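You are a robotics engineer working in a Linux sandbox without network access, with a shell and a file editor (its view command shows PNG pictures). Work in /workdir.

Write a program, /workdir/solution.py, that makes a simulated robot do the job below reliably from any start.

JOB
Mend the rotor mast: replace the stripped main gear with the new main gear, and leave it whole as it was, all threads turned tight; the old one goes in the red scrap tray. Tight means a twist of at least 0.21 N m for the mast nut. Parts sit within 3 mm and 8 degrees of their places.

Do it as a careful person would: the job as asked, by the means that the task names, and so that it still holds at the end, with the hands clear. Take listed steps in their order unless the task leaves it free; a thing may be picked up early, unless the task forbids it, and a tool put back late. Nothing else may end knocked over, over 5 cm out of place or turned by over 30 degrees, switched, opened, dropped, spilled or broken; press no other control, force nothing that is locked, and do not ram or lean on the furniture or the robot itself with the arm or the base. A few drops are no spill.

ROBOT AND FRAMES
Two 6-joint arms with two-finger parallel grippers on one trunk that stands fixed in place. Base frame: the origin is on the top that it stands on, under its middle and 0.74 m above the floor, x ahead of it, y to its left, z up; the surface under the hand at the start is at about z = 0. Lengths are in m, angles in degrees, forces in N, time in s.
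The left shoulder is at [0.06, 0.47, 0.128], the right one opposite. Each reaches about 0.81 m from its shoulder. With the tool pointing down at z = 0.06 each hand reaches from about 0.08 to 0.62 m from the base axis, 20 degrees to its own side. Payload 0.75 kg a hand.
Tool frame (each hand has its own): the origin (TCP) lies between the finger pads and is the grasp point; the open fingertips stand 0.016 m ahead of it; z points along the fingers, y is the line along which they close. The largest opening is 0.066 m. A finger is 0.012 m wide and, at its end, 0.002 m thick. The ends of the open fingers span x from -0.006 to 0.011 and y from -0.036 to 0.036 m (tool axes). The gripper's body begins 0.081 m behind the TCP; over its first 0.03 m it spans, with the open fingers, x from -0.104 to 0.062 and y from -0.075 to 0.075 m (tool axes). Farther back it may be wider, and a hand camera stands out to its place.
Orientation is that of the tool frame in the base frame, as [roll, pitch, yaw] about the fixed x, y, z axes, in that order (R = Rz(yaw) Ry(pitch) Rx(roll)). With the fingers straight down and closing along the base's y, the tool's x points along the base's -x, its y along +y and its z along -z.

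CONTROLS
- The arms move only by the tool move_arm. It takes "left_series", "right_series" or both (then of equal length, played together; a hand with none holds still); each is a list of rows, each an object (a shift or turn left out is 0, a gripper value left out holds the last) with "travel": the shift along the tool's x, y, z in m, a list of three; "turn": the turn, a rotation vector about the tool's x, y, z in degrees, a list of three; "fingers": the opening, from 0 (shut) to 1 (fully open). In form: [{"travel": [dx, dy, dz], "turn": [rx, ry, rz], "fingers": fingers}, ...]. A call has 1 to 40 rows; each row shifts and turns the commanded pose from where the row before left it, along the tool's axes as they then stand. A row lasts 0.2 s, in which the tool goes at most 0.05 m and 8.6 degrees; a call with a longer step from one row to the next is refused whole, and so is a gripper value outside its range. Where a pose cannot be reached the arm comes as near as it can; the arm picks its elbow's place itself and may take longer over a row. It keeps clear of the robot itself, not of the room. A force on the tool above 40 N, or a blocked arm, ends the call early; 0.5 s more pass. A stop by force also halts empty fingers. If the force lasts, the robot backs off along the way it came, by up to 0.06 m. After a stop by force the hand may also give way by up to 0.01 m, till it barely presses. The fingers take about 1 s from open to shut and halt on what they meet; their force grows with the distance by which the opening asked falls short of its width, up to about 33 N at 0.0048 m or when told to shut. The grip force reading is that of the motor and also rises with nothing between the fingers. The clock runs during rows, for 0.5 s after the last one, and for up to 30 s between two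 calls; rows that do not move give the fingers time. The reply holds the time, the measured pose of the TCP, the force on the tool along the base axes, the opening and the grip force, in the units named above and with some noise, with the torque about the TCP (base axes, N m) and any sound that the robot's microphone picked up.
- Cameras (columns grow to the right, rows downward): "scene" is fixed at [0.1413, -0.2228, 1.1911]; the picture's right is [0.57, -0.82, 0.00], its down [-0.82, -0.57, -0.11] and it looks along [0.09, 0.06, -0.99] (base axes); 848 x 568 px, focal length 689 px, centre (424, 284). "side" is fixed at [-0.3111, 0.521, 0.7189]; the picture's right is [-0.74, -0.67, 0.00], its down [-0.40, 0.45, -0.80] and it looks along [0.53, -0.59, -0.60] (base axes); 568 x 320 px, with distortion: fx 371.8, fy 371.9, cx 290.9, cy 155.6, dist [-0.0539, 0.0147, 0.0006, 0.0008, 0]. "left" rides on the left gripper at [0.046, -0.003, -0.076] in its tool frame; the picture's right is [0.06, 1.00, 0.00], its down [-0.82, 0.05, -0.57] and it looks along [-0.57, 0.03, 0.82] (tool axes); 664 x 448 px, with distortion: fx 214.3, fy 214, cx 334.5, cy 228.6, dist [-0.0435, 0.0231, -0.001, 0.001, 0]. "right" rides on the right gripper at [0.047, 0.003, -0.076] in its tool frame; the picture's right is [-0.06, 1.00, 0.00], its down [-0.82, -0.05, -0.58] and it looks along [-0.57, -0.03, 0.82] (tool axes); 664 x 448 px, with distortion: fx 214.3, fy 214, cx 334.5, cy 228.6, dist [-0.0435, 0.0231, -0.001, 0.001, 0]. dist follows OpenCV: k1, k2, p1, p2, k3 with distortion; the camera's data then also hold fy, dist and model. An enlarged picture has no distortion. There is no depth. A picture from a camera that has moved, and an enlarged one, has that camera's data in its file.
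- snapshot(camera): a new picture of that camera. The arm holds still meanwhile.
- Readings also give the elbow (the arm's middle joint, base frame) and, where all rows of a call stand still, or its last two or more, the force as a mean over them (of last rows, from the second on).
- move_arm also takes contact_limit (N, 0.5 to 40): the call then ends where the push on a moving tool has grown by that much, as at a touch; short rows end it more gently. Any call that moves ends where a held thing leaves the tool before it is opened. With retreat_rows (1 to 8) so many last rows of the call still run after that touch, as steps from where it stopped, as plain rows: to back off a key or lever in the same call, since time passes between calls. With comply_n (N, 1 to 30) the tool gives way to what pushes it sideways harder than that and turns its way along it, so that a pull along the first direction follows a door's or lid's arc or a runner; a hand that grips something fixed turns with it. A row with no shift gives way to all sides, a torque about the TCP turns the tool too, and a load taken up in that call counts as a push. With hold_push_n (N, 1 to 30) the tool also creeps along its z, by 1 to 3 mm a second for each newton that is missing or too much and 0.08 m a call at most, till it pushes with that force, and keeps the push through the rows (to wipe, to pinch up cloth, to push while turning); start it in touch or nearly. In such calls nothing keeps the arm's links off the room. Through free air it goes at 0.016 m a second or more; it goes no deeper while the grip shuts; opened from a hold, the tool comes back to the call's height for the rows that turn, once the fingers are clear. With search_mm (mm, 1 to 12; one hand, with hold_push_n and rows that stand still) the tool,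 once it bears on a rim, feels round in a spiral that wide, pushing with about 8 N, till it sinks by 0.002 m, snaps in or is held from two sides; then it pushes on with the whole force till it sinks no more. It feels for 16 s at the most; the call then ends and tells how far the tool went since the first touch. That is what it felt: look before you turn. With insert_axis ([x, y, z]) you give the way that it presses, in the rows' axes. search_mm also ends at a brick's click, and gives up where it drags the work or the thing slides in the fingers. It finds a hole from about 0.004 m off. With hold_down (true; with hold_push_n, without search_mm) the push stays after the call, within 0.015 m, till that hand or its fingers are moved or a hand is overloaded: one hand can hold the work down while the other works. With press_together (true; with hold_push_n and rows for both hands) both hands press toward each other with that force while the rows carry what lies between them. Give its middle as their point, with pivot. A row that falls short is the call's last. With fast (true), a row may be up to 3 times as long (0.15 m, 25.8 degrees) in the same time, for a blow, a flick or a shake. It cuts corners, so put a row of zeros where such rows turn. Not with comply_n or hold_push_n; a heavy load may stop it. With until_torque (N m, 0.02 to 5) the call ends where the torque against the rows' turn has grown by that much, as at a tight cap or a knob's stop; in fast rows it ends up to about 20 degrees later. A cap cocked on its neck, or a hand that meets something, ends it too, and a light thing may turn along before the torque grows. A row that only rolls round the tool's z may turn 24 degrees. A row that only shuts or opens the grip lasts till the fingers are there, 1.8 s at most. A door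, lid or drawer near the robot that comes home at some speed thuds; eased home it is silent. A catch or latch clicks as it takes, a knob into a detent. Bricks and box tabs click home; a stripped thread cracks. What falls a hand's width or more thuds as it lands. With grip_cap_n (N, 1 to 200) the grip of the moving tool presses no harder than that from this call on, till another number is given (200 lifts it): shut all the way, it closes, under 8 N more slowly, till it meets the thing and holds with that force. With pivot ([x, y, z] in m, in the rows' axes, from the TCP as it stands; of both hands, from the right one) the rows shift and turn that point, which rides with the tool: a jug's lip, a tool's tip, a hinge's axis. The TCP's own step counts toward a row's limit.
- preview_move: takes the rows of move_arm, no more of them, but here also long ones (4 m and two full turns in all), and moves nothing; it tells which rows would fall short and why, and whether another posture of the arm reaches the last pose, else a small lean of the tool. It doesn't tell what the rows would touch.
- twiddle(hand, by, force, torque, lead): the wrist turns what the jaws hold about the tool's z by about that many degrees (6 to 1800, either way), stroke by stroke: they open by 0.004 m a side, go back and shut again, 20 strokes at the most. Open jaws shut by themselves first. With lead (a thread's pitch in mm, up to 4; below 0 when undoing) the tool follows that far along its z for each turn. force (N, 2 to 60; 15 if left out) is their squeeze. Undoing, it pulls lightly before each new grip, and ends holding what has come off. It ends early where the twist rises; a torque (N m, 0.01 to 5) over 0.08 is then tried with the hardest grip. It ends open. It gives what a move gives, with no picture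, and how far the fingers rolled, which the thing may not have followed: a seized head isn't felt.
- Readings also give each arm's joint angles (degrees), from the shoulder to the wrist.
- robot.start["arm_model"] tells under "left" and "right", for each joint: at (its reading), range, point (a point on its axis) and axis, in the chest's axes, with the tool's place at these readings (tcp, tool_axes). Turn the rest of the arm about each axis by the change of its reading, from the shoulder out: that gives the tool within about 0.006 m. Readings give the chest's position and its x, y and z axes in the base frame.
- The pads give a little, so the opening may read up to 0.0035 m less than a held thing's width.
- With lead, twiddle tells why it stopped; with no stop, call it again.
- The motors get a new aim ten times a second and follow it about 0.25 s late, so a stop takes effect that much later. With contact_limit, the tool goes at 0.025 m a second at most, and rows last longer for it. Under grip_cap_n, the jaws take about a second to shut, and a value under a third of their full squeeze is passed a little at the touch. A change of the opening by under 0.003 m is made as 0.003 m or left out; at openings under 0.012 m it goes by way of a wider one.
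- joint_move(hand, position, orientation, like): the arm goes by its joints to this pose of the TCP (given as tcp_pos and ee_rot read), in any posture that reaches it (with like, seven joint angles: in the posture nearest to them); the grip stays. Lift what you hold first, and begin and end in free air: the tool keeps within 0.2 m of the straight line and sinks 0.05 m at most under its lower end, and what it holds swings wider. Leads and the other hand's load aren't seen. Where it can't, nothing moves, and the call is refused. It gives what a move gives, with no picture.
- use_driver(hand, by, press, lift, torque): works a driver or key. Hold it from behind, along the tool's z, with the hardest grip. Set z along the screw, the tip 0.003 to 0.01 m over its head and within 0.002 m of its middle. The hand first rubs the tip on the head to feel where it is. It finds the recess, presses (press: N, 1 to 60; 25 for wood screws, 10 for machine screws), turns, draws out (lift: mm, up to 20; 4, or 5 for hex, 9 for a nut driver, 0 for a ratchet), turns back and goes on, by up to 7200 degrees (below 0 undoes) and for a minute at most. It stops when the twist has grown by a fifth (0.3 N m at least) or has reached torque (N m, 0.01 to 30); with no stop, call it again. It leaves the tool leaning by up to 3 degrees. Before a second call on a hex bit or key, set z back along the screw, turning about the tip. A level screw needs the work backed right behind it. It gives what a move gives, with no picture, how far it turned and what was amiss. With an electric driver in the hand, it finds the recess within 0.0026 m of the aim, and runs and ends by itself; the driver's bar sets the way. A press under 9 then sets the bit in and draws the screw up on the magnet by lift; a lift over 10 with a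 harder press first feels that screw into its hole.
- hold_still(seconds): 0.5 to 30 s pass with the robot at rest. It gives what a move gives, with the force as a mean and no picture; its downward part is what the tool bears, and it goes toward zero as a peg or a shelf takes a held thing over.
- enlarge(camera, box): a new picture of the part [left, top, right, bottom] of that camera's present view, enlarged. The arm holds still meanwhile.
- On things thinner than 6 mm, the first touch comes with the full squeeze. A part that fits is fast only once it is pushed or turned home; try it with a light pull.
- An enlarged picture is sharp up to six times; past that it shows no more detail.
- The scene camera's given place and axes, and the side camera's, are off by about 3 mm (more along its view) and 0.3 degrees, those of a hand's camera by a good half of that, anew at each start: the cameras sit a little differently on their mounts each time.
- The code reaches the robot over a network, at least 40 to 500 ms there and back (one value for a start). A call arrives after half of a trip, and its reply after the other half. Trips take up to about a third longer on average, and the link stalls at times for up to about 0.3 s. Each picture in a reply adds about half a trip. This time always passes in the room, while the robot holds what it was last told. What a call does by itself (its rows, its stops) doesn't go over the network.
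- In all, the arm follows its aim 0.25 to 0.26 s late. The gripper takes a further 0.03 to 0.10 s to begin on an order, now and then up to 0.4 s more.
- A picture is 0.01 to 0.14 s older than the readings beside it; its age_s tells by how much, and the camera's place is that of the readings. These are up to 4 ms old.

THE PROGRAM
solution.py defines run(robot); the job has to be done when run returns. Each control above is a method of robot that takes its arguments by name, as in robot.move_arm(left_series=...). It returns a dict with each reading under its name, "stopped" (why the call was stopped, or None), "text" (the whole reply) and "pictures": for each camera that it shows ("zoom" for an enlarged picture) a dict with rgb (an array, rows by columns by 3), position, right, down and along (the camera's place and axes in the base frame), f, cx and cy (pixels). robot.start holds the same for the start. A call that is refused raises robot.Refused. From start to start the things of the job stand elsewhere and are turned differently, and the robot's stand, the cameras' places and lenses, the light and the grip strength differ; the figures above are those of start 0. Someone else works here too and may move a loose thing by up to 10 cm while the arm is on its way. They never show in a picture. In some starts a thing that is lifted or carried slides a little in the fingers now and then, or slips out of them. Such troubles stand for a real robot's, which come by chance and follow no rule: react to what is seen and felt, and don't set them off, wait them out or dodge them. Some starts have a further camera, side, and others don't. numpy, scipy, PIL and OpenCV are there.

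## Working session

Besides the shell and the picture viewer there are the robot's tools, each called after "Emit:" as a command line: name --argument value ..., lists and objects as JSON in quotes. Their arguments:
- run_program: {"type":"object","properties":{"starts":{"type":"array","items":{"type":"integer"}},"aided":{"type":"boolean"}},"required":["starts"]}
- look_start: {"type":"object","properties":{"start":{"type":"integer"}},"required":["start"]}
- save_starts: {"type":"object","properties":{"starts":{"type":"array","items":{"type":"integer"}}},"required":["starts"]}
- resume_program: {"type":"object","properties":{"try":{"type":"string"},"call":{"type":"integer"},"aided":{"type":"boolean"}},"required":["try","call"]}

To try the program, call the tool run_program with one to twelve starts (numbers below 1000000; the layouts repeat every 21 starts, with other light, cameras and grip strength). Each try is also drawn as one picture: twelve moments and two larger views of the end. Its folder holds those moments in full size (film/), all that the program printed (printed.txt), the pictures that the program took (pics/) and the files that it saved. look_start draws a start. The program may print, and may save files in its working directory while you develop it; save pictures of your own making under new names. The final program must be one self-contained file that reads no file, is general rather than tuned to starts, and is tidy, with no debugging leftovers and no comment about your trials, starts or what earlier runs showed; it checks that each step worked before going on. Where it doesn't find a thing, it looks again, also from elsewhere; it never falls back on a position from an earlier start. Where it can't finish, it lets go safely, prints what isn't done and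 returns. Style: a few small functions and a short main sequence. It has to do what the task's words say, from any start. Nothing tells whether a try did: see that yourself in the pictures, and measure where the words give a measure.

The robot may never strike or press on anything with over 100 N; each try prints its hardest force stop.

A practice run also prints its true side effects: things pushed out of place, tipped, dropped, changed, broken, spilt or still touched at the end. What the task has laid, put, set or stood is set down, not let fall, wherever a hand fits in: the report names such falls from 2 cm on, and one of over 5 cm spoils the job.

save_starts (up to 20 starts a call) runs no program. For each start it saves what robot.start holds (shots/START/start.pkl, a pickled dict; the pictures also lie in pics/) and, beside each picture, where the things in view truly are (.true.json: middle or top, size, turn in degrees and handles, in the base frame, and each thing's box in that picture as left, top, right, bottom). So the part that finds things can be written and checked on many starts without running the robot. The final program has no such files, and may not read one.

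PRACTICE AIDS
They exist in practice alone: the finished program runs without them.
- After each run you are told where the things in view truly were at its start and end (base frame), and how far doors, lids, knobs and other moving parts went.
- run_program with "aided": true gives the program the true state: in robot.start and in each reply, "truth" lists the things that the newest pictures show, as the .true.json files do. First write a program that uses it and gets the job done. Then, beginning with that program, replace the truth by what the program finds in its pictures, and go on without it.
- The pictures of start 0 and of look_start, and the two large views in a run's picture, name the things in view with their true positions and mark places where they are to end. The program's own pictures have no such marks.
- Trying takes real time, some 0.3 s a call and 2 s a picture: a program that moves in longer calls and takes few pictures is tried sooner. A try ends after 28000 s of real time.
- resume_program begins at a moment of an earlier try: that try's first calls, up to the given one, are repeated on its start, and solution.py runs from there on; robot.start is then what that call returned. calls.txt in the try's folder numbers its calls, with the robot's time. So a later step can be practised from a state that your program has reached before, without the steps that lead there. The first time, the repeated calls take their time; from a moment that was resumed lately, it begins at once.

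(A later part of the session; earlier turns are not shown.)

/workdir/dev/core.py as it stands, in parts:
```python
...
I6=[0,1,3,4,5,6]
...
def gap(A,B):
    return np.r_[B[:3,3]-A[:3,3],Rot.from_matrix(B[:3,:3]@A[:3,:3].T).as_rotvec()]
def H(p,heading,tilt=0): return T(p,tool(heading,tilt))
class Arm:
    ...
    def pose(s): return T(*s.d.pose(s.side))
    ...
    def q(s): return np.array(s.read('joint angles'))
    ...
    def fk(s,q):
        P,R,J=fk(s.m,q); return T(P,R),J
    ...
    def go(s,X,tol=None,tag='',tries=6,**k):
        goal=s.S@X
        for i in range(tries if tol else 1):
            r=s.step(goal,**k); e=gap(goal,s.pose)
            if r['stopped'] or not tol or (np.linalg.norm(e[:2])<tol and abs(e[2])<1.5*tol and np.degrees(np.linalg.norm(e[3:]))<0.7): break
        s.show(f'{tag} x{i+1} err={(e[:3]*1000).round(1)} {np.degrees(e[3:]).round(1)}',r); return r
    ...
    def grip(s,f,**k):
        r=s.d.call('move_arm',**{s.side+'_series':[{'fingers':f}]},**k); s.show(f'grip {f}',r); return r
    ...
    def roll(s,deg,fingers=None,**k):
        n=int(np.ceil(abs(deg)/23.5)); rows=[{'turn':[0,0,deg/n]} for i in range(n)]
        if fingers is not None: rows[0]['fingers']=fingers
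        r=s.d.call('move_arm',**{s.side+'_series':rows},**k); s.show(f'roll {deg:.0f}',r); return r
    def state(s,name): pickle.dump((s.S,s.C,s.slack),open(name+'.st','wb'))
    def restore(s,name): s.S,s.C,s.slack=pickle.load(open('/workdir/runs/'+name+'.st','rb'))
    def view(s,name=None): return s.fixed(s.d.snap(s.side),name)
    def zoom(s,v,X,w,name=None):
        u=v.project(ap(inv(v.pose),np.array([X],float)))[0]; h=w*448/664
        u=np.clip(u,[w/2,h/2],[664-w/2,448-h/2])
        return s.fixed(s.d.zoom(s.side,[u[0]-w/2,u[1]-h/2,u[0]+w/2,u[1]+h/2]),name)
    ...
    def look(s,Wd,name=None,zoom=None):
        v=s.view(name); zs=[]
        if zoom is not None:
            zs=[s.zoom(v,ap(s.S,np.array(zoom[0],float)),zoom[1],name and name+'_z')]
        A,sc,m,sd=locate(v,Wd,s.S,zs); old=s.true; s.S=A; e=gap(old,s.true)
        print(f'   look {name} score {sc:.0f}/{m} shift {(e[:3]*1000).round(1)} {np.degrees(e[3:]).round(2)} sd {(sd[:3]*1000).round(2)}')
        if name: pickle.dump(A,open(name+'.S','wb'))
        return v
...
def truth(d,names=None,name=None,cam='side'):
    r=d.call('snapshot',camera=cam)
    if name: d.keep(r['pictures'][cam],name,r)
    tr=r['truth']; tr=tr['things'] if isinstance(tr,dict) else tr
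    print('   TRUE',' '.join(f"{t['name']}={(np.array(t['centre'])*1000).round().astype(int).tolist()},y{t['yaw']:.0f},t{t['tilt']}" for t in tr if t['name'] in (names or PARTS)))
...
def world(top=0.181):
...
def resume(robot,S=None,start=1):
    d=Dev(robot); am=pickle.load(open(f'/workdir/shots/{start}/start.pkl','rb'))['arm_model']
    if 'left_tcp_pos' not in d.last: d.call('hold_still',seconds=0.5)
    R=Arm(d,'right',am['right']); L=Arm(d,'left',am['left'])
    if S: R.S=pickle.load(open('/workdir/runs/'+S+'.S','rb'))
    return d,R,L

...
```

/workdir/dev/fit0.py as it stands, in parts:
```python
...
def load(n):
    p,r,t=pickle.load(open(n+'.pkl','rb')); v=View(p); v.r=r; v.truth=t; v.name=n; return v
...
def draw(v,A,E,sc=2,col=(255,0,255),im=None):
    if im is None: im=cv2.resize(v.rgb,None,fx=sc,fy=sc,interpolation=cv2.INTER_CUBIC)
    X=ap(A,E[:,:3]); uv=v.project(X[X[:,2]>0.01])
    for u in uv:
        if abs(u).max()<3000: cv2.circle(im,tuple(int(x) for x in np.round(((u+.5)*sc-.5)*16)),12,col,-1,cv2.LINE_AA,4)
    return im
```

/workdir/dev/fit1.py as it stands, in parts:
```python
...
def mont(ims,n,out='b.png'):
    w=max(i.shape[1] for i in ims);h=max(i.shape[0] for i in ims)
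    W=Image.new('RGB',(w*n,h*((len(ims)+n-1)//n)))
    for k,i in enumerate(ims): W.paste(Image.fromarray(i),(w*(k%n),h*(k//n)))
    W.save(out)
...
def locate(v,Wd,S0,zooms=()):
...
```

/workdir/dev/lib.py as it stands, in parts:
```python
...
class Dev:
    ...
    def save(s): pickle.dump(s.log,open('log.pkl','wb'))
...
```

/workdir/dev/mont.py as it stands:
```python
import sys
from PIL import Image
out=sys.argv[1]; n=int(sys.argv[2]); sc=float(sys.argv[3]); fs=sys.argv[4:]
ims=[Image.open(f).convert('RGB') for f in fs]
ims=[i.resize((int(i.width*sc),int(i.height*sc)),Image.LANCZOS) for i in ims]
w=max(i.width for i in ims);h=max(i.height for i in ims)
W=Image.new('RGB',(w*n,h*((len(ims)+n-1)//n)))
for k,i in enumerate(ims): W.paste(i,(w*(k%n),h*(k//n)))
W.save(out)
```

```bash
cd /workdir/runs/010_start1; head -42 printed.txt | cut -c1-200; python ../../dev/mont.py ../../dev/b.png 4 0.7 o0.png o1.png o2.png o3.png o4.png o5.png o6.png obs.png
```

```text
[1]  x1 err=[-0.3 -0.9 -2.4] [ 0.9 -0.1  0.2] at=[ 29.7 379.1 297.6] F=[0.7, -0.3, 2.3] w=0.0661 g=0.0 Mz=0.02 q5,6=[102.7  -4. ]  
[2]  x1 err=[ 0.9  2.5 -2.4] [0.7 0.1 0.1] at=[ 80.9 242.5 167.6] F=[-3.8, 4.1, -1.6] w=0.0661 g=0.1 Mz=-0.07 q5,6=[ 68.9 -88.4]  
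   mount [0.4 2.5 0.4] 124 160 [ 46.9  -4.1 -75.3]
   look l score 487/839 shift [ 1.5 -2.3  7.5] [-1.73  2.4   4.04] sd [0.3  0.39 0.27]
[7]  x1 err=[ 0.2 -0.8 -3.5] [-0.7  0.2 -0.3] at=[  0.2  -0.8 256.5] F=[-3.6, -6.1, -4.1] w=0.0661 g=0.0 Mz=-0.02 q5,6=[102.8 -28. ]  
   mount [-1.93  0.87  3.52] 118 160 [ 49.4   2.9 -79.2]
   look a score 570/711 shift [-1.6  4.3 -0.8] [-1.39 -1.91  2.78] sd [0.11 0.14 0.18]
[13]  x2 err=[ 0.3 -0.2 -0.2] [-0.  -0.1  0.1] at=[  0.4  -0.2 214.8] F=[4.1, 7.0, 2.8] w=0.0661 g=0.1 Mz=-0.02 q5,6=[ 92.6 -26.8]  
   look b score 481/607 shift [-0.6 -0.3  0.2] [ 0.1  -0.02  0.03] sd [0.07 0.12 0.13]
[17]  x2 err=[-0.   0.1  0.3] [ 0.6 -0.2 -0.1] at=[ -0.1   0.1 186.8] F=[0.2, -0.3, 1.7] w=0.0661 g=0.1 Mz=0.01 q5,6=[ 86.6 -26.8]  
   look c score 444/569 shift [-0.6  0.5 -0.9] [-0.18 -0.    0.22] sd [0.05 0.09 0.1 ]
[21] roll 192 at=[ -1.4   1.  182.4] F=[0.6, 1.6, 2.7] w=0.0461 g=0.1 Mz=0.03 q5,6=[ 86.6 164.4]  
[22]  x1 err=[ 0.8 -0.  -1. ] [-0.2  0.2 -0.5] at=[  0.8   0.  185.5] F=[0.3, -0.7, -3.8] w=0.0461 g=0.1 Mz=-0.03 q5,6=[ 87.2 164.6]  
[23] grip 0 at=[ -0.3   0.4 186.3] F=[0.1, 2.8, -3.3] w=0.0301 g=31.1 Mz=-0.02 q5,6=[ 87.4 164.4]  
[24] roll -329 at=[ -0.1   0.2 187.7] F=[1.8, 5.1, 0.6] w=0.0299 g=30.8 Mz=0.01 q5,6=[  87.5 -163.8]  
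   TRUE rotor head=[270, -80, 153],y-90,t0 mast nut=[270, -80, 175],y-121,t0 mast stand=[270, -80, 93],y-90,t0
[27] grip 0.7 at=[ -0.1   0.2 188. ] F=[1.3, 2.1, -2.5] w=0.0459 g=0.1 Mz=0.01 q5,6=[  87.5 -164.7]  
[28] roll 330 at=[  0.5   0.2 189.5] F=[1.1, 1.8, -0.6] w=0.0459 g=0.0 Mz=0.0 q5,6=[ 87.5 164.3]  
[30]  x2 err=[-0.4  0.1  0.3] [ 0.1 -0.  -0.1] at=[ -0.4   0.1 188. ] F=[-2.1, -4.1, -3.4] w=0.0459 g=0.1 Mz=-0.04 q5,6=[ 87.2 164.6]  
[31] grip 0 at=[ -0.5   0.  189.2] F=[-1.1, -2.7, -0.4] w=0.0304 g=14.3 Mz=-0.02 q5,6=[ 87.6 164.5]  
[32] roll -330 at=[ -0.7   0.1 190. ] F=[-3.3, -6.9, -0.1] w=0.0304 g=14.1 Mz=-0.06 q5,6=[  87.7 -164.2]  
   TRUE rotor head=[270, -80, 153],y-90,t0 mast nut=[270, -80, 176],y-150,t0 mast stand=[270, -80, 93],y-90,t0
[35] grip 0.7 at=[ -0.7   0.4 190.1] F=[-2.3, -4.5, -2.2] w=0.0464 g=0.1 Mz=-0.01 q5,6=[  87.7 -164.8]  
[36] roll 330 at=[ -0.9   2.2 191.2] F=[-0.4, -1.0, 0.0] w=0.0464 g=0.1 Mz=-0.05 q5,6=[ 87.5 164.2]  
[41]  x5 err=[0.4 0.2 0.5] [-0.1 -0.2 -0.2] at=[  0.3   0.2 189.3] F=[-3.0, -3.2, -3.0] w=0.0464 g=0.1 Mz=0.01 q5,6=[ 87.6 164.1]  
[42] grip 0 at=[ -0.4   0.3 190.8] F=[-2.7, -2.8, 1.1] w=0.0304 g=14.5 Mz=-0.01 q5,6=[ 87.9 164. ]  
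[43] roll -329 at=[ -0.5   0.4 191.7] F=[-1.6, -1.1, 1.2] w=0.0302 g=14.9 Mz=-0.06 q5,6=[  87.9 -164.4]  
   TRUE rotor head=[270, -80, 153],y-90,t0 mast nut=[270, -80, 177],y180,t0 mast stand=[270, -80, 93],y-90,t0
[46] grip 0.7 at=[  0.3   0.1 191.8] F=[-0.6, -1.1, -0.3] w=0.0463 g=0.1 Mz=-0.03 q5,6=[  87.9 -164.9]  
[47] roll 330 at=[  1.8   0.2 192.2] F=[-0.4, 0.2, 0.4] w=0.0463 g=0.0 Mz=-0.01 q5,6=[ 87.8 164.2]  
[51]  x4 err=[ 0.5  0.4 -0.6] [-0.  -0.1 -0. ] at=[  0.5   0.4 189.4] F=[2.7, 4.8, 2.8] w=0.0463 g=0.1 Mz=-0.01 q5,6=[ 87.7 164.3]  
[52] grip 0 at=[ -0.3   0.  188.9] F=[0.1, 0.1, -0.3] w=0.0304 g=14.8 Mz=-0.01 q5,6=[ 87.7 164.3]  
[53] roll -329 at=[ -0.7   0.1 189.9] F=[3.7, 5.2, 6.3] w=0.0304 g=14.0 Mz=-0.04 q5,6=[  87.7 -164.2]  
   TRUE rotor head=[270, -80, 153],y-90,t0 mast nut=[270, -80, 178],y149,t0 mast stand=[270, -80, 93],y-90,t0
[56] grip 0.7 at=[ -0.5  -0.2 189.7] F=[2.1, 4.5, 1.4] w=0.0464 g=0.0 Mz=-0.01 q5,6=[  87.6 -164.6]  
[57] roll 330 at=[  0.5  -0.8 189.2] F=[2.9, 3.7, 2.1] w=0.0464 g=0.0 Mz=0.0 q5,6=[ 87.5 164. ]  
[58]  x1 err=[-0.6 -0.8  1.4] [-0.2  0.1 -0.5] at=[ -0.6  -0.8 192.5] F=[-3.8, -7.0, -3.3] w=0.0464 g=0.0 Mz=-0.01 q5,6=[ 88.4 164.7]  
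[59] grip 0 at=[ -0.5  -0.7 192.9] F=[-2.6, -7.3, -0.5] w=0.0304 g=13.7 Mz=0.02 q5,6=[ 88.5 164.7]  
[60] roll -330 at=[ -0.9   0.1 193.6] F=[-1.2, -3.5, 9.1] w=0.0302 g=14.2 Mz=-0.08 q5,6=[  88.9 -164.2]  
   TRUE rotor head=[270, -80, 153],y-90,t0 mast nut=[270, -80, 180],y120,t0 mast stand=[270, -80, 93],y-90,t0
[63] grip 0.7 at=[ -0.7   0.6 193.6] F=[-1.1, -2.8, 0.6] w=0.0463 g=0.1 Mz=-0.01 q5,6=[  88.8 -164.7]  
[64] roll 330 at=[ -0.5   2.6 193.5] F=[1.2, 1.4, 2.0] w=0.0463 g=0.0 Mz=0.04 q5,6=[ 88.3 164.1]  
```

View /workdir/dev/b.png

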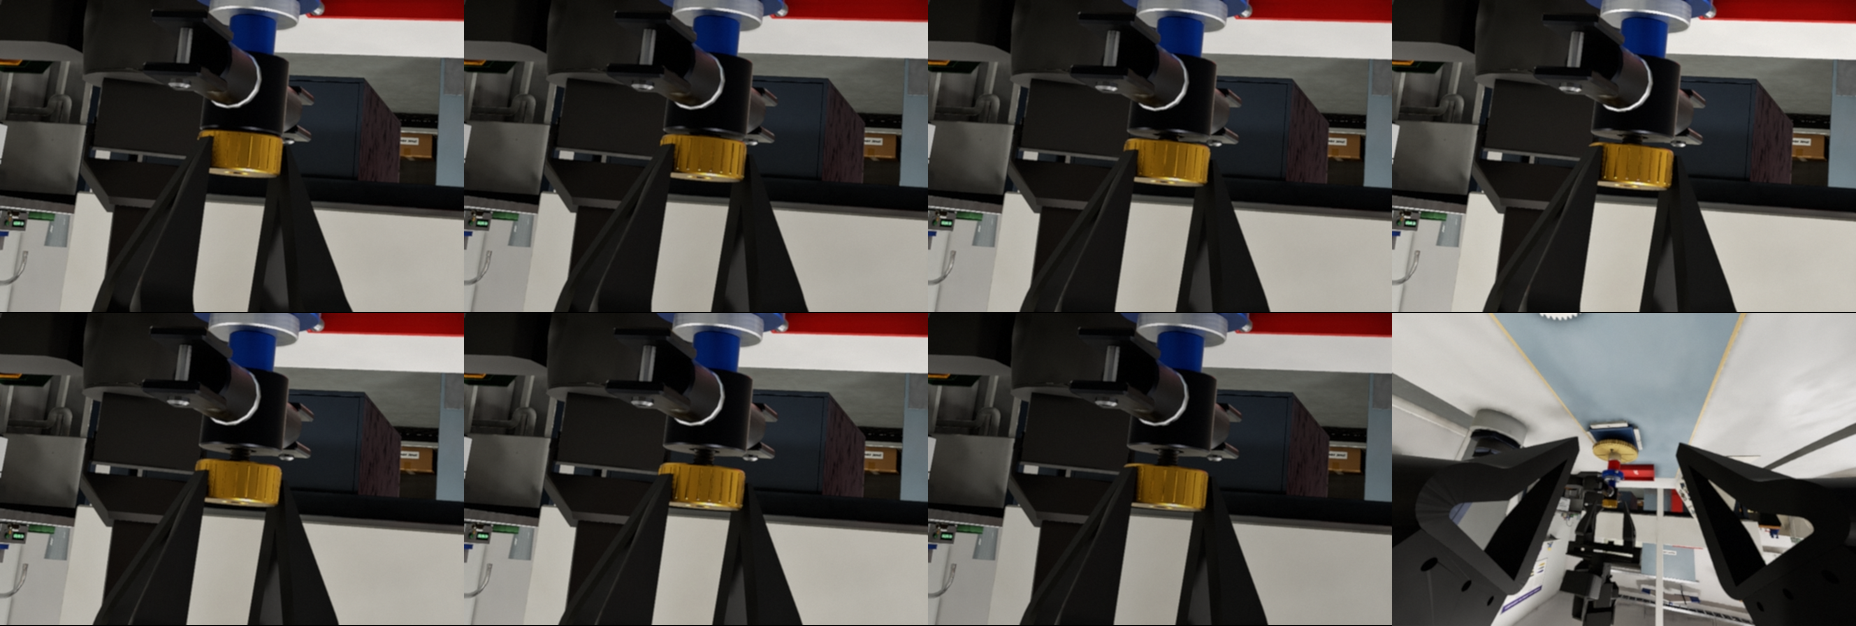

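```bash
cat > /workdir/solution.py <<'E'
import sys; sys.path.insert(0,'/workdir/dev')
from core import *
def run(robot):
    d,R,L=resume(robot); R.restore('010_start1/R'); L.restore('010_start1/L'); R.slack*=0
    try:
        p=L.view('obs')
        obs=lambda n,z=.17,w=112:L.zoom(p,ap(L.S,np.array([0,0,z])),w,n)
        hd=lambda X:np.degrees(np.arctan2(-X[1,0],-X[0,0]))
        R.go(H((0,0,0.23),hd(R.true)),step=0.008); obs('n1'); truth(d,['mast nut','rotor head','mast stand'])
        R.roll(-R.q[6])
        R.go(H((0,0,0.25),90)); v=R.look(world(.167),'n2',((0,0,.17),112)); R.zoom(v,R.pose[:3,3],200,'n3')
        R.go(H((0.12,-0.15,0.25),90)); R.go(H((0.12,-0.15,0.07),90)); R.look(world(.167),'n4')
        R.go(H((0.12,-0.15,0.036),90),0.001); R.go(H((0.12,-0.15,0.027),90),step=0.003); truth(d,['mast nut']); R.grip(0.8); 
        R.go(H((0.12,-0.15,0.08),90)); truth(d,['mast nut']); v=R.view('n5'); R.zoom(v,ap(R.S,np.array([.12,-.15,.02])),112,'n6')
        R.go(H((0.12,-0.15,0.24),90))
        for name,top,zg,zb,park,w in(('rotor head',.167,.159,.138,(.12,-.02),.8),('swashplate',.138,.140,.102,(.04,-.12),.6),('bearing block',.102,.102,.074,(-.04,-.12),.8)):
            t=name[0]
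            R.go(H((0,0,0.24),90),fingers=w); R.look(world(top),t+'1',((0,0,top),150))
            R.go(H((0,0,zg+.02),90),0.002); R.look(world(top),t+'2',((0,0,top),150))
            R.go(H((0,0,zg),90),0.001); R.grip(0,grip_cap_n=20); obs(t+'3',zg,160); v=R.view(t+'4')
            up=.19+zg-zb
            R.go(H((0,0,up),90),step=0.006); truth(d,[name,'mast stand']); obs(t+'5',.18,160); v=R.view(t+'6'); R.zoom(v,R.pose[:3,3],250,t+'7')
            h=90 if t=='r' else 0
            R.go(H((*park,up),h)); R.go(H((*park,zg-zb+.04),h)); R.go(H((*park,zg-zb+.017),h),0.001); R.go(H((*park,zg-zb+.008),h),step=0.003); truth(d,[name]); R.grip(w)
            R.go(H((*park,.10),h)); truth(d,[name]); v=R.view(t+'8'); R.zoom(v,ap(R.S,np.array([*park,.03])),150,t+'9')
            R.go(H((*park,.24),h))
        R.state('R')
    finally: d.save()
E
```

```text
(no output)
```

Emit:
resume_program --try "010_start1" --call 77 --aided true

```text
start 1: the program ran to its end; ended at 286 s after 116 calls; force stops 0; side effects: none; picture: runs/011_start1/film.png
truly, at the start (base frame, m): main gear middle [0.284, 0.22, 0.024], turned 128.0 degrees; bearing block middle [0.27, -0.08, 0.088], turned -90.0 degrees; swashplate middle [0.266, -0.08, 0.12], turned -90.0 degrees; rotor head middle [0.27, -0.08, 0.152], turned -90.0 degrees; mast nut middle [0.27, -0.08, 0.174], turned -90.0 degrees; stripped main gear middle [0.27, -0.08, 0.06], turned -90.0 degrees; red scrap tray inside top [0.285, -0.33, 0.014], turned -90.0 degrees; blue tool box lid middle [0.623, 0.355, 0.27], turned to -0.0 degrees (shut 0.0, open 100.0); scrap tray middle [0.285, -0.33, 0.023], turned -90.0 degrees; blue tool box middle [0.631, 0.352, 0.115], turned 65.0 degrees; mast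 stand middle [0.27, -0.08, 0.093], turned -90.0 degrees; rotor project board middle [0.325, -0.08, 0.01], turned -90.0 degrees; rotor leaflet middle [0.568, -0.426, 0.133], turned -90.0 degrees
truly, at the end (base frame, m): main gear middle [0.284, 0.22, 0.024], turned 128.0 degrees; bearing block middle [0.22, -0.195, 0.024], turned -179.0 degrees; swashplate middle [0.298, -0.196, 0.028], turned 178.0 degrees; rotor head middle [0.383, -0.104, 0.025], turned -90.0 degrees; mast nut middle [0.391, -0.224, 0.017], turned -79.0 degrees; stripped main gear middle [0.27, -0.08, 0.06], turned -90.0 degrees; red scrap tray inside top [0.285, -0.33, 0.014], turned -90.0 degrees; mast stand middle [0.27, -0.08, 0.093], turned -90.0 degrees; scrap tray middle [0.285, -0.33, 0.023], turned -90.0 degrees; rotor project board middle [0.325, -0.08, 0.01], turned -90.0 degrees; blue tool box middle [0.631, 0.352, 0.115], turned 65.0 degrees; blue tool box lid middle [0.623, 0.355, 0.27], turned to -0.0 degrees (shut 0.0, open 100.0); rotor leaflet middle [0.568, -0.426, 0.133], turned -90.0 degrees
truly, parts that move: blue tool box lid turns from 0 (shut) to 100 (open) degrees: -0 at the start, -0 to -0 on the way, -0 at the end
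q5,6=[57.9 48.9]  
[83]  x1 err=[0.4 0.2 6.5] [ 0.4 -0.3 -0.2] at=[  40.2 -119.6   52.5] F=[-1.3, -2.2, 14.1] w=0.0182 g=17.6 Mz=0.0 q5,6=[56.8 48.9]  
   TRUE swashplate=[298, -195, 28],y178,t0
[85] grip 0.6 at=[  40.5 -117.1   49.8] F=[0.8, 3.9, 7.6] w=0.0383 g=0.0 Mz=0.0 q5,6=[55.9 48.8]  
[86]  x1 err=[-0.9 -2.9 -4.6] [-0.6  0.6  0.2] at=[  39.5 -123.1   95.4] F=[0.0, -0.9, -3.6] w=0.0391 g=0.0 Mz=0.01 q5,6=[66.1 48.5]  
   TRUE swashplate=[298, -196, 28],y178,t0
[90]  x1 err=[-0.5  0.3 -0.9] [-0.2  0.1  0.1] at=[  39.5 -119.8  239.1] F=[-0.1, 0.3, -3.1] w=0.0391 g=0.1 Mz=0.01 q5,6=[92.5 49.1]  
[91]  x1 err=[-0.1  0.5  4.6] [-0.  -0.6  0. ] at=[ -0.3   0.6 244.6] F=[-4.1, -7.5, -4.2] w=0.0531 g=0.0 Mz=0.01 q5,6=[ 98.7 -26.1]  
   look b1 score 507/627 shift [ 1.8 -1.7  0.8] [ 0.02 -0.12 -0.57] sd [0.19 0.24 0.18]
[94]  x1 err=[0.6 0.  1.8] [-0.  -0.2  0.1] at=[  0.6   0.1 123.8] F=[-0.2, 1.0, 2.5] w=0.0531 g=0.2 Mz=-0.01 q5,6=[ 76.4 -27. ]  
   look b2 score 298/465 shift [-3.4  3.2 -0.9] [-0.01  0.16  0.74] sd [0.09 0.11 0.13]
[97]  x1 err=[ 0.1  0.6 -0.9] [ 0.2 -0.1  0.2] at=[  0.1   0.6 101.1] F=[1.3, 1.4, 1.6] w=0.0531 g=0.0 Mz=0.05 q5,6=[ 72.2 -27. ]  
[98] grip 0 at=[ 0.1 -0.1 98.1] F=[-1.4, -1.1, 1.9] w=0.029 g=17.4 Mz=0.01 q5,6=[ 72.  -26.5]  
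[101]  x1 err=[ 1.1  0.8 -5. ] [-0.6  0.3  0.1] at=[  1.2   0.8 213. ] F=[-2.7, -4.4, -3.8] w=0.029 g=17.7 Mz=-0.02 q5,6=[ 93.7 -26.7]  
   TRUE bearing block=[274, -82, 205],y-90,t1 mast stand=[270, -80, 93],y-90,t0
[106]  x1 err=[-0.9  0.3  0.2] [ 0.1 -0.2  0.4] at=[ -40.9 -119.8  218.1] F=[3.4, 5.5, 3.2] w=0.029 g=16.9 Mz=0.0 q5,6=[87.  59.8]  
[107]  x1 err=[ 1.7 -0.8  3.6] [ 0.1 -0.2 -0.2] at=[ -38.4 -120.7   71.7] F=[1.3, 0.5, 3.2] w=0.029 g=17.9 Mz=0.01 q5,6=[58.4 59.8]  
[108]  x1 err=[ 0.5 -0.3 -0.4] [ 0.   0.4 -0.4] at=[ -39.5 -120.2   44.6] F=[1.2, -0.3, 2.4] w=0.029 g=17.0 Mz=0.02 q5,6=[53.4 59.5]  
[109]  x1 err=[-1.   0.5 -0.7] [-0.1 -0.1  0.1] at=[ -41.  -119.5   35.3] F=[1.0, 0.7, 2.5] w=0.029 g=17.8 Mz=0.0 q5,6=[51.4 59.9]  
   TRUE bearing block=[220, -195, 24],y-179,t0
[111] grip 0.8 at=[ -41.  -119.7   34. ] F=[-0.6, -0.6, 1.8] w=0.0529 g=0.1 Mz=-0.01 q5,6=[51.2 59.6]  
[112]  x1 err=[ 0.3 -1.5 -1.5] [-0.2 -0.1 -0.3] at=[ -39.5 -121.5   98.5] F=[0.0, -0.6, -4.1] w=0.0529 g=0.1 Mz=-0.01 q5,6=[64.  60.2]  
   TRUE bearing block=[220, -195, 24],y-179,t0
[116]  x1 err=[ 1.2  0.2 -0.8] [-0.2  0.2 -0.2] at=[ -38.8 -119.8  239.2] F=[-0.6, 0.2, -4.5] w=0.0529 g=0.0 Mz=0.05 q5,6=[91.4 60. ]
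```

```bash
cd /workdir/runs/011_start1; head -75 printed.txt | cut -c1-170; python ../../dev/mont.py ../../dev/b.png 3 0.9 n1.png n2_z.png n3.png r5.png s5.png b5.png b2.png b4.png b1_z.png
```

```text
[2]  x1 err=[-0.8 -0.1 -8.3] [-0.9  0.4  0.9] at=[ -0.5  -0.3 221.7] F=[-4.7, -7.2, -4.1] w=0.0304 g=15.1 Mz=0.0 q5,6=[  95.2 -165. ]  
   TRUE rotor head=[270, -80, 153],y-90,t0 mast nut=[271, -81, 211],y59,t1 mast stand=[270, -80, 93],y-90,t0
[5] roll 165 at=[  1.5  -0.4 221.8] F=[-2.9, -3.6, -2.2] w=0.0304 g=14.7 Mz=-0.01 q5,6=[95.9 -0.9]  
[6]  x1 err=[ 0.2 -0.5 -5.3] [-0.5 -0.  -0.6] at=[  0.4  -0.6 244.8] F=[-0.6, -0.6, -4.1] w=0.0304 g=15.2 Mz=-0.02 q5,6=[ 99.1 -26. ]  
   look n2 score 388/605 shift [ 1.5 -1.7  0.5] [ 0.21 -0.01 -0.24] sd [0.08 0.14 0.19]
[10]  x1 err=[-0.2  2.  -0.5] [1.1 0.4 0.4] at=[ 119.7 -148.   249.5] F=[5.0, 3.2, 1.1] w=0.0304 g=15.0 Mz=0.0 q5,6=[ 95.6 -53.1]  
[11]  x1 err=[2.2 1.9 3.7] [ 0.6 -0.5 -0.2] at=[ 121.9 -147.9   73.7] F=[0.4, 0.3, 1.4] w=0.0304 g=14.9 Mz=-0.03 q5,6=[ 63.  -52.8]  
   look n4 score 148/393 shift [-11.9  -7.5  -7.4] [-0.55  0.72  1.14] sd [0.65 0.57 0.37]
[14]  x2 err=[-0.3  0.4 -0.6] [ 0.1  0.  -0.2] at=[ 119.7 -149.6   35.4] F=[-5.8, -3.4, 0.1] w=0.0304 g=15.6 Mz=0.04 q5,6=[ 58.5 -51.8]  
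[15]  x1 err=[1.3 1.1 1.1] [ 0.3 -0.1 -0.1] at=[ 121.2 -148.8   28.1] F=[-0.3, 0.3, 1.7] w=0.0304 g=14.7 Mz=-0.01 q5,6=[ 57.1 -52. ]  
   TRUE mast nut=[391, -224, 17],y-79,t0
[17] grip 0.8 at=[ 120.7 -149.2   27.2] F=[-0.1, -0.1, 1.4] w=0.0524 g=0.1 Mz=-0.04 q5,6=[ 57.1 -52.2]  
[18]  x1 err=[ 0.4 -1.2 -3.6] [-0.5  0.4 -0.2] at=[ 120.6 -151.3   76.4] F=[0.1, -0.6, -3.7] w=0.0524 g=0.0 Mz=0.0 q5,6=[ 66.1 -51.7]  
   TRUE mast nut=[391, -224, 17],y-79,t0
[22]  x1 err=[-0.6 -0.2 -1.5] [ 0.2  0.  -0.3] at=[ 119.4 -150.3  238.5] F=[-3.5, -2.8, -4.5] w=0.0524 g=0.2 Mz=-0.02 q5,6=[ 94.6 -51.3]  
[23]  x1 err=[-1.5 -1.9  4.1] [-0.2 -0.7  0.1] at=[ -1.4  -1.8 244.1] F=[-4.2, -7.3, -5.5] w=0.0524 g=0.1 Mz=0.04 q5,6=[100.2 -26.1]  
   look r1 score 458/609 shift [12.8  8.2  7.2] [ 0.38 -0.84 -1.38] sd [0.1  0.11 0.19]
[27]  x2 err=[-1.   0.3  0.1] [0.2 0.1 0.3] at=[ -1.    0.3 179.1] F=[3.6, 8.5, 1.7] w=0.0524 g=0.0 Mz=0.02 q5,6=[ 85.8 -27.2]  
   look r2 score 378/511 shift [-2.3  1.2 -0. ] [0.08 0.06 0.55] sd [0.05 0.09 0.1 ]
[31]  x2 err=[ 0.1 -0.  -1.2] [ 0.1 -0.  -0.1] at=[  0.1  -0.  157.8] F=[-0.4, -1.1, 1.3] w=0.0524 g=0.1 Mz=-0.01 q5,6=[ 82.1 -26.7]  
[32] grip 0 at=[  0.8  -0.  157.2] F=[0.0, -0.9, 5.2] w=0.0313 g=17.9 Mz=0.0 q5,6=[ 82.  -26.7]  
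[35]  x1 err=[ 0.2 -0.5 -7.4] [-0.7  0.6 -0.1] at=[  0.5  -0.7 203.6] F=[-1.4, -2.7, -5.0] w=0.0313 g=18.2 Mz=-0.05 q5,6=[ 91.8 -26.8]  
   TRUE rotor head=[272, -82, 200],y-91,t1 mast stand=[270, -80, 93],y-90,t0
[40]  x1 err=[-2.1  1.8 -0.2] [-0.2  0.3  0.1] at=[117.9 -18.3 210.7] F=[-6.6, -8.0, -5.1] w=0.0313 g=17.4 Mz=0.01 q5,6=[ 98.7 -40. ]  
[41]  x1 err=[1.9 1.2 3.2] [ 0.3 -0.   0.1] at=[121.8 -18.6  64.2] F=[1.7, 0.7, 0.9] w=0.0313 g=18.2 Mz=-0.03 q5,6=[ 71.8 -40.8]  
[47]  x6 err=[-0.4 -1.  -1.4] [-0.2  0.3  0.1] at=[119.7 -21.1  36.6] F=[0.6, 1.2, -4.3] w=0.0313 g=17.4 Mz=-0.01 q5,6=[ 68.  -40.8]  
[48]  x1 err=[-0.8 -0.6  5.2] [-0.1 -0.1 -0.3] at=[119.1 -20.6  34.2] F=[-0.1, -1.3, 7.3] w=0.0313 g=18.3 Mz=-0.02 q5,6=[ 67.2 -40.1]  
   TRUE rotor head=[383, -104, 25],y-90,t0
[50] grip 0.8 at=[119.3 -20.2  33.4] F=[0.2, -0.3, 1.8] w=0.0533 g=0.1 Mz=-0.02 q5,6=[ 66.9 -40.1]  
[51]  x1 err=[-0.2 -1.4 -7.7] [-0.5  0.4  0. ] at=[120.2 -21.6  92.3] F=[0.3, -0.4, -4.3] w=0.0533 g=0.1 Mz=-0.03 q5,6=[ 77.2 -40.6]  
   TRUE rotor head=[383, -104, 25],y-90,t0
[55]  x1 err=[-2.1 -0.3  5.5] [ 0.3 -0.3  0. ] at=[117.7 -20.3 245.5] F=[-6.9, -7.2, -4.6] w=0.0533 g=0.1 Mz=0.0 q5,6=[105.3 -39.7]  
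[56]  x1 err=[ 1.7  0.9 -2.3] [-0.3 -0.   0. ] at=[  1.7   0.9 237.8] F=[5.0, 7.4, 3.7] w=0.0412 g=0.1 Mz=0.02 q5,6=[ 97.9 -26.6]  
   look s1 score 525/689 shift [ 1.2 -1.7 -0.2] [ 0.02  0.05 -0.45] sd [0.12 0.16 0.17]
[60]  x2 err=[-0.5  0.2 -0.7] [-0.1 -0.2  0.2] at=[ -0.5   0.1 159.3] F=[-1.2, -0.4, 0.2] w=0.0412 g=0.0 Mz=0.01 q5,6=[ 82.5 -27. ]  
   look s2 score 364/584 shift [-1.4  1.8 -0.9] [ 0.05 -0.01  0.64] sd [0.09 0.14 0.11]
[68]  x6 err=[0.6 0.3 1.1] [-0.  0.  0.] at=[  0.5   0.4 141.1] F=[-1.1, -0.7, -2.7] w=0.0412 g=0.1 Mz=-0.02 q5,6=[ 79.4 -26.7]  
[69] grip 0 at=[  0.9   2.1 141.8] F=[0.2, 3.4, 0.5] w=0.0182 g=17.2 Mz=0.03 q5,6=[ 78.9 -26.7]  
[72]  x1 err=[ 1.3  0.8 -1.1] [-0.2  0.1  0.1] at=[  1.3   0.8 226.9] F=[-3.3, -6.2, -5.3] w=0.0182 g=17.3 Mz=0.06 q5,6=[ 95.9 -26.6]  
   TRUE swashplate=[270, -83, 207],y-93,t1 mast stand=[270, -80, 93],y-90,t0
[77]  x1 err=[ 0.9  0.1 -3.7] [0.  0.3 0.3] at=[  41.  -119.9  224.3] F=[5.0, 5.3, 2.2] w=0.0182 g=17.6 Mz=0.02 q5,6=[89.7 48.6]  
[78]  x1 err=[0.8 0.8 2.9] [ 0.1 -0.1 -0. ] at=[  40.6 -119.1   80.9] F=[1.6, 0.2, 2.1] w=0.0182 g=17.2 Mz=0.0 q5,6=[62.5 48.8]  
[82]  x4 err=[-0.7 -0.2 -0.6] [-0.1  0.1 -0.2] at=[  39.4 -120.2   54.4] F=[-1.4, -0.6, -4.3] w=0.0182 g=16.9 Mz=0.01 q5,6=[57.9 48.9]  
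[83]  x1 err=[0.4 0.2 6.5] [ 0.4 -0.3 -0.2] at=[  40.2 -119.6   52.5] F=[-1.3, -2.2, 14.1] w=0.0182 g=17.6 Mz=0.0 q5,6=[56.8 48.9]  
   TRUE swashplate=[298, -195, 28],y178,t0
[85] grip 0.6 at=[  40.5 -117.1   49.8] F=[0.8, 3.9, 7.6] w=0.0383 g=0.0 Mz=0.0 q5,6=[55.9 48.8]  
[86]  x1 err=[-0.9 -2.9 -4.6] [-0.6  0.6  0.2] at=[  39.5 -123.1   95.4] F=[0.0, -0.9, -3.6] w=0.0391 g=0.0 Mz=0.01 q5,6=[66.1 48.5]  
   TRUE swashplate=[298, -196, 28],y178,t0
[90]  x1 err=[-0.5  0.3 -0.9] [-0.2  0.1  0.1] at=[  39.5 -119.8  239.1] F=[-0.1, 0.3, -3.1] w=0.0391 g=0.1 Mz=0.01 q5,6=[92.5 49.1]  
[91]  x1 err=[-0.1  0.5  4.6] [-0.  -0.6  0. ] at=[ -0.3   0.6 244.6] F=[-4.1, -7.5, -4.2] w=0.0531 g=0.0 Mz=0.01 q5,6=[ 98.7 -26.1]  
   look b1 score 507/627 shift [ 1.8 -1.7  0.8] [ 0.02 -0.12 -0.57] sd [0.19 0.24 0.18]
[94]  x1 err=[0.6 0.  1.8] [-0.  -0.2  0.1] at=[  0.6   0.1 123.8] F=[-0.2, 1.0, 2.5] w=0.0531 g=0.2 Mz=-0.01 q5,6=[ 76.4 -27. ]  
   look b2 score 298/465 shift [-3.4  3.2 -0.9] [-0.01  0.16  0.74] sd [0.09 0.11 0.13]
[97]  x1 err=[ 0.1  0.6 -0.9] [ 0.2 -0.1  0.2] at=[  0.1   0.6 101.1] F=[1.3, 1.4, 1.6] w=0.0531 g=0.0 Mz=0.05 q5,6=[ 72.2 -27. ]  
[98] grip 0 at=[ 0.1 -0.1 98.1] F=[-1.4, -1.1, 1.9] w=0.029 g=17.4 Mz=0.01 q5,6=[ 72.  -26.5]  
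[101]  x1 err=[ 1.1  0.8 -5. ] [-0.6  0.3  0.1] at=[  1.2   0.8 213. ] F=[-2.7, -4.4, -3.8] w=0.029 g=17.7 Mz=-0.02 q5,6=[ 93.7 -26.7]  
   TRUE bearing block=[274, -82, 205],y-90,t1 mast stand=[270, -80, 93],y-90,t0
[106]  x1 err=[-0.9  0.3  0.2] [ 0.1 -0.2  0.4] at=[ -40.9 -119.8  218.1] F=[3.4, 5.5, 3.2] w=0.029 g=16.9 Mz=0.0 q5,6=[87.  59.8]  
[107]  x1 err=[ 1.7 -0.8  3.6] [ 0.1 -0.2 -0.2] at=[ -38.4 -120.7   71.7] F=[1.3, 0.5, 3.2] w=0.029 g=17.9 Mz=0.01 q5,6=[58.4 59.8]  
[108]  x1 err=[ 0.5 -0.3 -0.4] [ 0.   0.4 -0.4] at=[ -39.5 -120.2   44.6] F=[1.2, -0.3, 2.4] w=0.029 g=17.0 Mz=0.02 q5,6=[53.4 59.5]  
[109]  x1 err=[-1.   0.5 -0.7] [-0.1 -0.1  0.1] at=[ -41.  -119.5   35.3] F=[1.0, 0.7, 2.5] w=0.029 g=17.8 Mz=0.0 q5,6=[51.4 59.9]  
   TRUE bearing block=[220, -195, 24],y-179,t0
[111] grip 0.8 at=[ -41.  -119.7   34. ] F=[-0.6, -0.6, 1.8] w=0.0529 g=0.1 Mz=-0.01 q5,6=[51.2 59.6]  
[112]  x1 err=[ 0.3 -1.5 -1.5] [-0.2 -0.1 -0.3] at=[ -39.5 -121.5   98.5] F=[0.0, -0.6, -4.1] w=0.0529 g=0.1 Mz=-0.01 q5,6=[64.  60.2]  
   TRUE bearing block=[220, -195, 24],y-179,t0
[116]  x1 err=[ 1.2  0.2 -0.8] [-0.2  0.2 -0.2] at=[ -38.8 -119.8  239.2] F=[-0.6, 0.2, -4.5] w=0.0529 g=0.0 Mz=0.05 q5,6=[91.4 60. ]  
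```

View /workdir/dev/b.png

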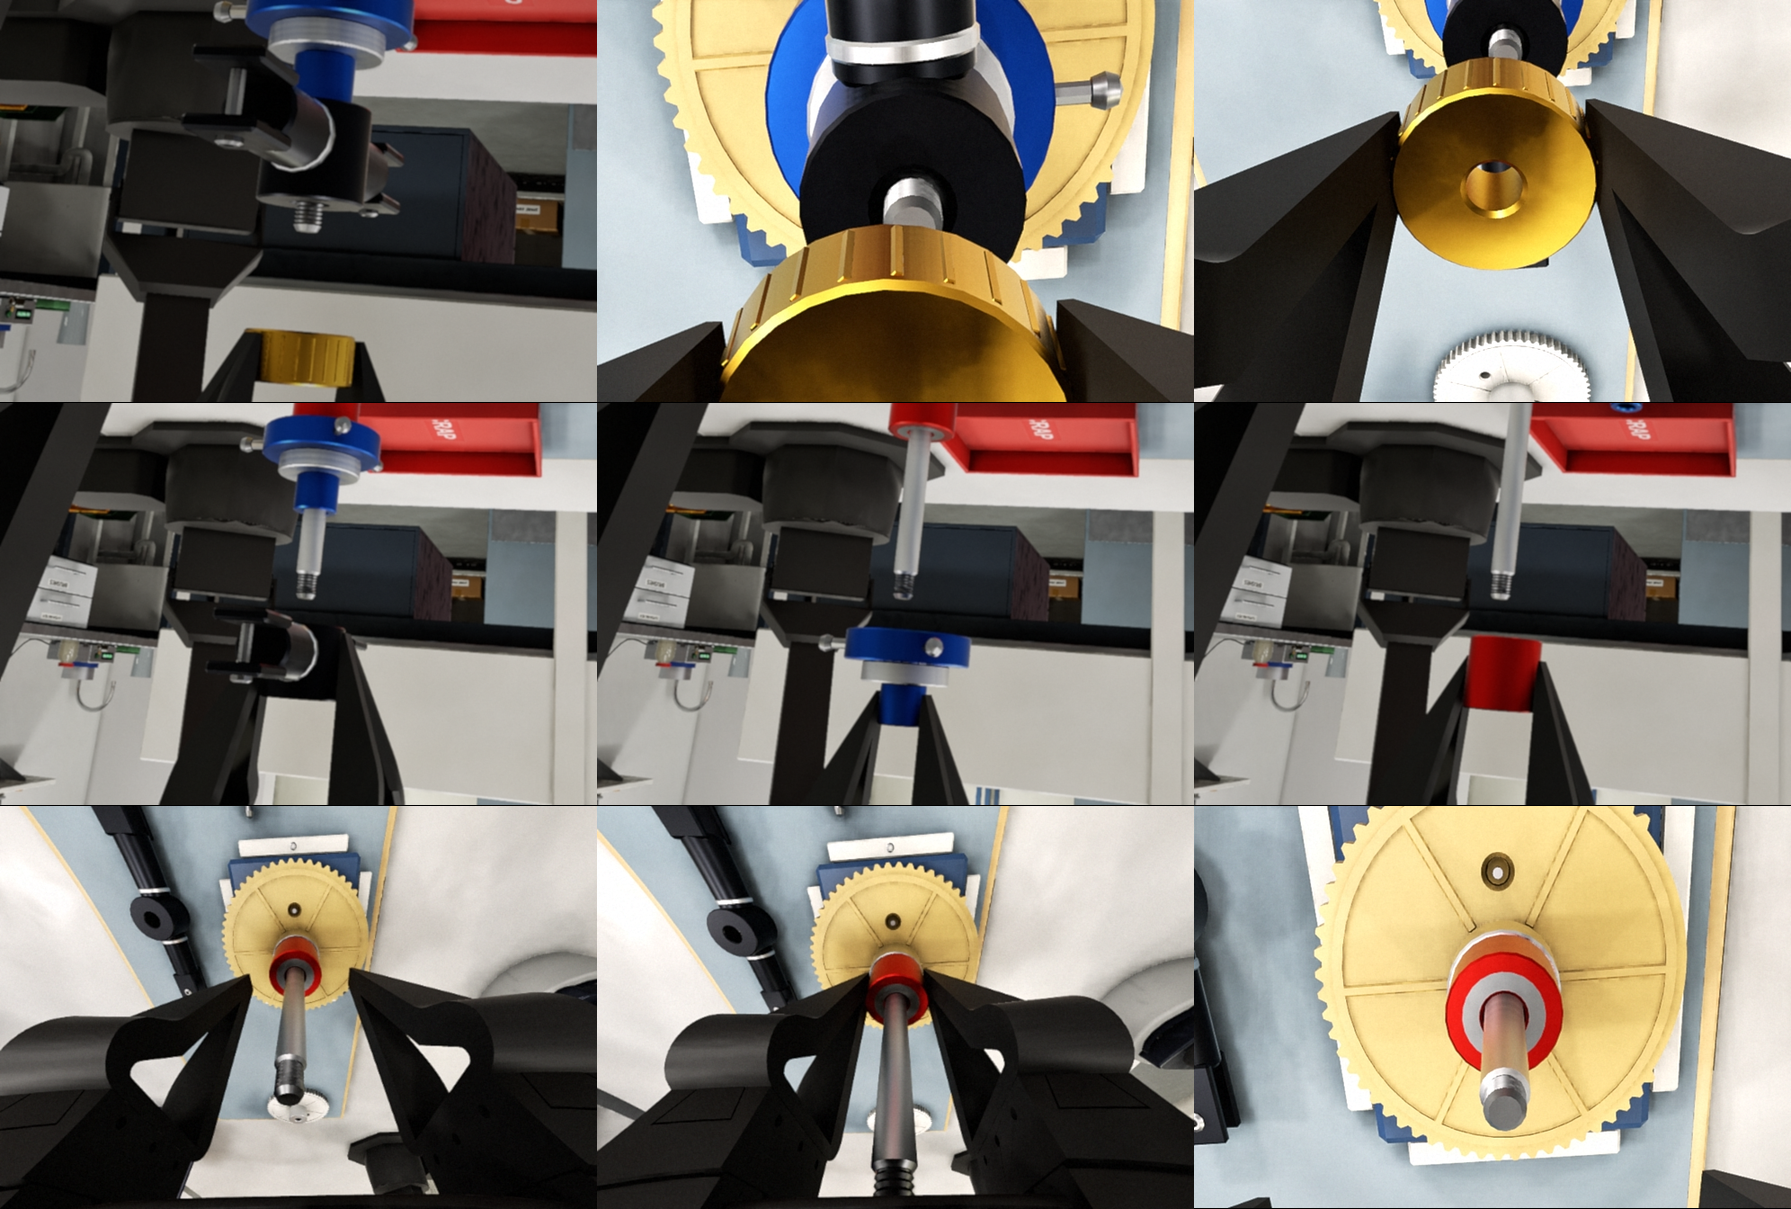

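```bash
cd /workdir/dev; cat > k1.py <<'E'
from core import *
m=pickle.load(open('../shots/1/start.pkl','rb'))['arm_model']['right']
D=[]
def add(run,n,top,refit=False):
    v=load(f'../runs/{run}/{n}'); S=pickle.load(open(f'../runs/{run}/{n}.S','rb'))
    if refit:
        A,sc,mm,sd=locate(v,world(top),S); print(n,round(sc),mm,(sd*1000).round(1)); S=A
    P=T(v.r['right_tcp_pos'],Rot.from_euler('xyz',v.r['right_ee_rot'],degrees=True).as_matrix())
    D.append((n,np.array(v.r['right_joint angles']),P,inv(S)@P,v,S))
for n in 'abc': add('010_start1',n,.181)
for n,t in [('n2',.167),('n4',.167),('r1',.167),('r2',.167),('s1',.138),('s2',.138),('b1',.102),('b2',.102)]: add('011_start1',n,t)
for n,t in [('n5',.167),('r8',.138),('s8',.102),('b8',.074),('r4',.167),('s4',.138),('b4',.102)]: add('011_start1',n,t,True)
pickle.dump([d[:4] for d in D],open('k1.pkl','wb'))
mont([draw(d[4],d[5],np.vstack(list(world(.074).edges.values())),1) for d in D if d[0] in('n4','n5','r8','s8','b8','b4')],3)
E
python k1.py; cat > k2.py <<'E'
from core import *
m=pickle.load(open('../shots/1/start.pkl','rb'))['arm_model']['right']
D=pickle.load(open('k1.pkl','rb'))
def FK(q): P,R,J=fk(m,q); return T(P,R),J
def pred(x,q,P,sag):
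    A,J=FK(q); dq=np.zeros(7); dq[I6]=x[:6]
    if sag: dq[[1,3]]+=x[9:11]*J[2,[1,3]]/0.4
    return inv(T((x[6]/1000+.27,x[7]/1000-.08,0),Rv([0,0,x[8]])))@P@inv(A)@FK(q+dq)[0]
for sag in(0,1):
    def res(x):
        r=[gap(pred(x,q,P,sag),X)*np.r_[[1000]*3,[57.3*4]*3] for n,q,P,X in D]
        return np.r_[np.concatenate(r),x/np.r_[[3]*6,1,1,.1,2,2]]
    s=least_squares(res,np.zeros(11),loss='soft_l1'); print(s.x.round(2))
    for (n,q,P,X),r in zip(D,s.fun[:-11].reshape(-1,6)): print(n,(X[:3,3]*1000).round(),r[:3].round(1),(r[3:]/4).round(2))
E
python k2.py
```

```text
n5 200 416 [0.4 0.5 0.3 0.8 1.6 0.7]
r8 193 362 [0.4 0.2 0.3 0.9 1.9 0.8]
s8 137 221 [0.5 0.6 0.5 2.1 3.  2.6]
b8 214 417 [0.2 0.4 0.3 1.3 1.5 0.6]
r4 213 358 [0.2 0.2 0.2 1.  0.8 1.1]
s4 214 406 [0.2 0.2 0.2 1.1 0.9 1.9]
b4 197 344 [0.2 0.2 0.2 1.1 0.9 1. ]
[ 1.2   0.68 -0.83 -2.38  0.33 -1.81  0.95  0.03  0.05  0.    0.  ]
a [ -1.   4. 256.] [-0.7  1.7  0.1] [-0.13  0.03  0.33]
b [ -0.  -0. 215.] [-0.1  0.6  0.6] [-0.    0.09 -0.02]
c [ -1.   1. 186.] [ 0.2  0.3 -0.3] [-0.18  0.1  -0.04]
n2 [  2.  -2. 245.] [-0.1  0.3  0.3] [0.02 0.04 0.21]
n4 [ 110. -155.   66.] [-0.2 -5.2 -0.1] [ 0.03 -0.09 -0.1 ]
r1 [ 11.   6. 251.] [-0.3  1.1  0.2] [-0.11 -0.07  0.07]
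r2 [ -3.   2. 179.] [-0.1 -0.1 -0.1] [-0.07  0.04 -0.01]
s1 [  3.  -1. 238.] [-0.8 -0.1 -0.1] [-0.04  0.05  0.02]
s2 [ -2.   2. 158.] [ 0.4 -0.5 -1.2] [0.   0.06 0.03]
b1 [  2.  -1. 245.] [-0.6  0.  -0.3] [ 0.03 -0.07  0.15]
b2 [ -3.   3. 123.] [ 0.3  0.2 -1.2] [-0.01  0.07 -0.05]
n5 [ 121. -150.   78.] [-0.2 -2.6  1.7] [-0.04 -0.06 -0.06]
r8 [116. -26.  89.] [ 0.3 -0.6  1.6] [-0.09 -0.1  -0.03]
s8 [  32. -123.   95.] [1.  0.5 1.4] [ 0.1  -0.46 -0.12]
b8 [ -46. -119.  100.] [-0.2  0.4 -0.1] [ 0.27 -0.29 -0.13]
r4 [  0.   0. 157.] [ 0.1 -0.3 -0.1] [-0.08  0.01  0.01]
s4 [ -0.   3. 142.] [-0.4 -0.2 -0.5] [-0.   -0.18 -0.02]
b4 [-1.  0. 99.] [ 0.9 -0.1 -0.2] [-0.07  0.18 -0.08]
[ 1.21  0.09 -1.11 -2.39  0.29 -1.8   0.74 -0.2   0.05 -0.48 -0.53]
a [ -1.   4. 256.] [-0.7  1.7  0.1] [-0.12  0.03  0.33]
b [ -0.  -0. 215.] [-0.1  0.6  0.7] [ 0.01  0.08 -0.02]
c [ -1.   1. 186.] [ 0.2  0.4 -0.1] [-0.16  0.09 -0.04]
n2 [  2.  -2. 245.] [-0.1  0.3  0.4] [0.03 0.03 0.21]
n4 [ 110. -155.   66.] [-0.2 -5.4 -0.5] [-0.01 -0.02 -0.1 ]
r1 [ 11.   6. 251.] [-0.3  1.   0.4] [-0.08 -0.08  0.07]
r2 [ -3.   2. 179.] [-0.1 -0.1  0. ] [-0.05  0.03 -0.01]
s1 [  3.  -1. 238.] [-0.8 -0.1  0.1] [-0.02  0.04  0.03]
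s2 [ -2.   2. 158.] [ 0.4 -0.4 -1. ] [0.02 0.05 0.03]
b1 [  2.  -1. 245.] [-0.6  0.1 -0.2] [ 0.05 -0.08  0.15]
b2 [ -3.   3. 123.] [ 0.4  0.2 -1.1] [ 0.    0.06 -0.05]
n5 [ 121. -150.   78.] [-0.2 -2.7  1.3] [-0.07 -0.01 -0.06]
r8 [116. -26.  89.] [ 0.4 -0.7  2. ] [-0.04 -0.14 -0.03]
s8 [  32. -123.   95.] [1.  0.3 0.7] [ 0.01 -0.37 -0.12]
b8 [ -46. -119.  100.] [-0.3  0.3 -0.9] [ 0.12 -0.2  -0.13]
r4 [  0.   0. 157.] [ 0.1 -0.2  0. ] [-0.07  0.01  0.01]
s4 [ -0.   3. 142.] [-0.3 -0.1 -0.4] [ 0.02 -0.19 -0.02]
b4 [-1.  0. 99.] [ 0.9 -0.1 -0.2] [-0.06  0.19 -0.08]
```

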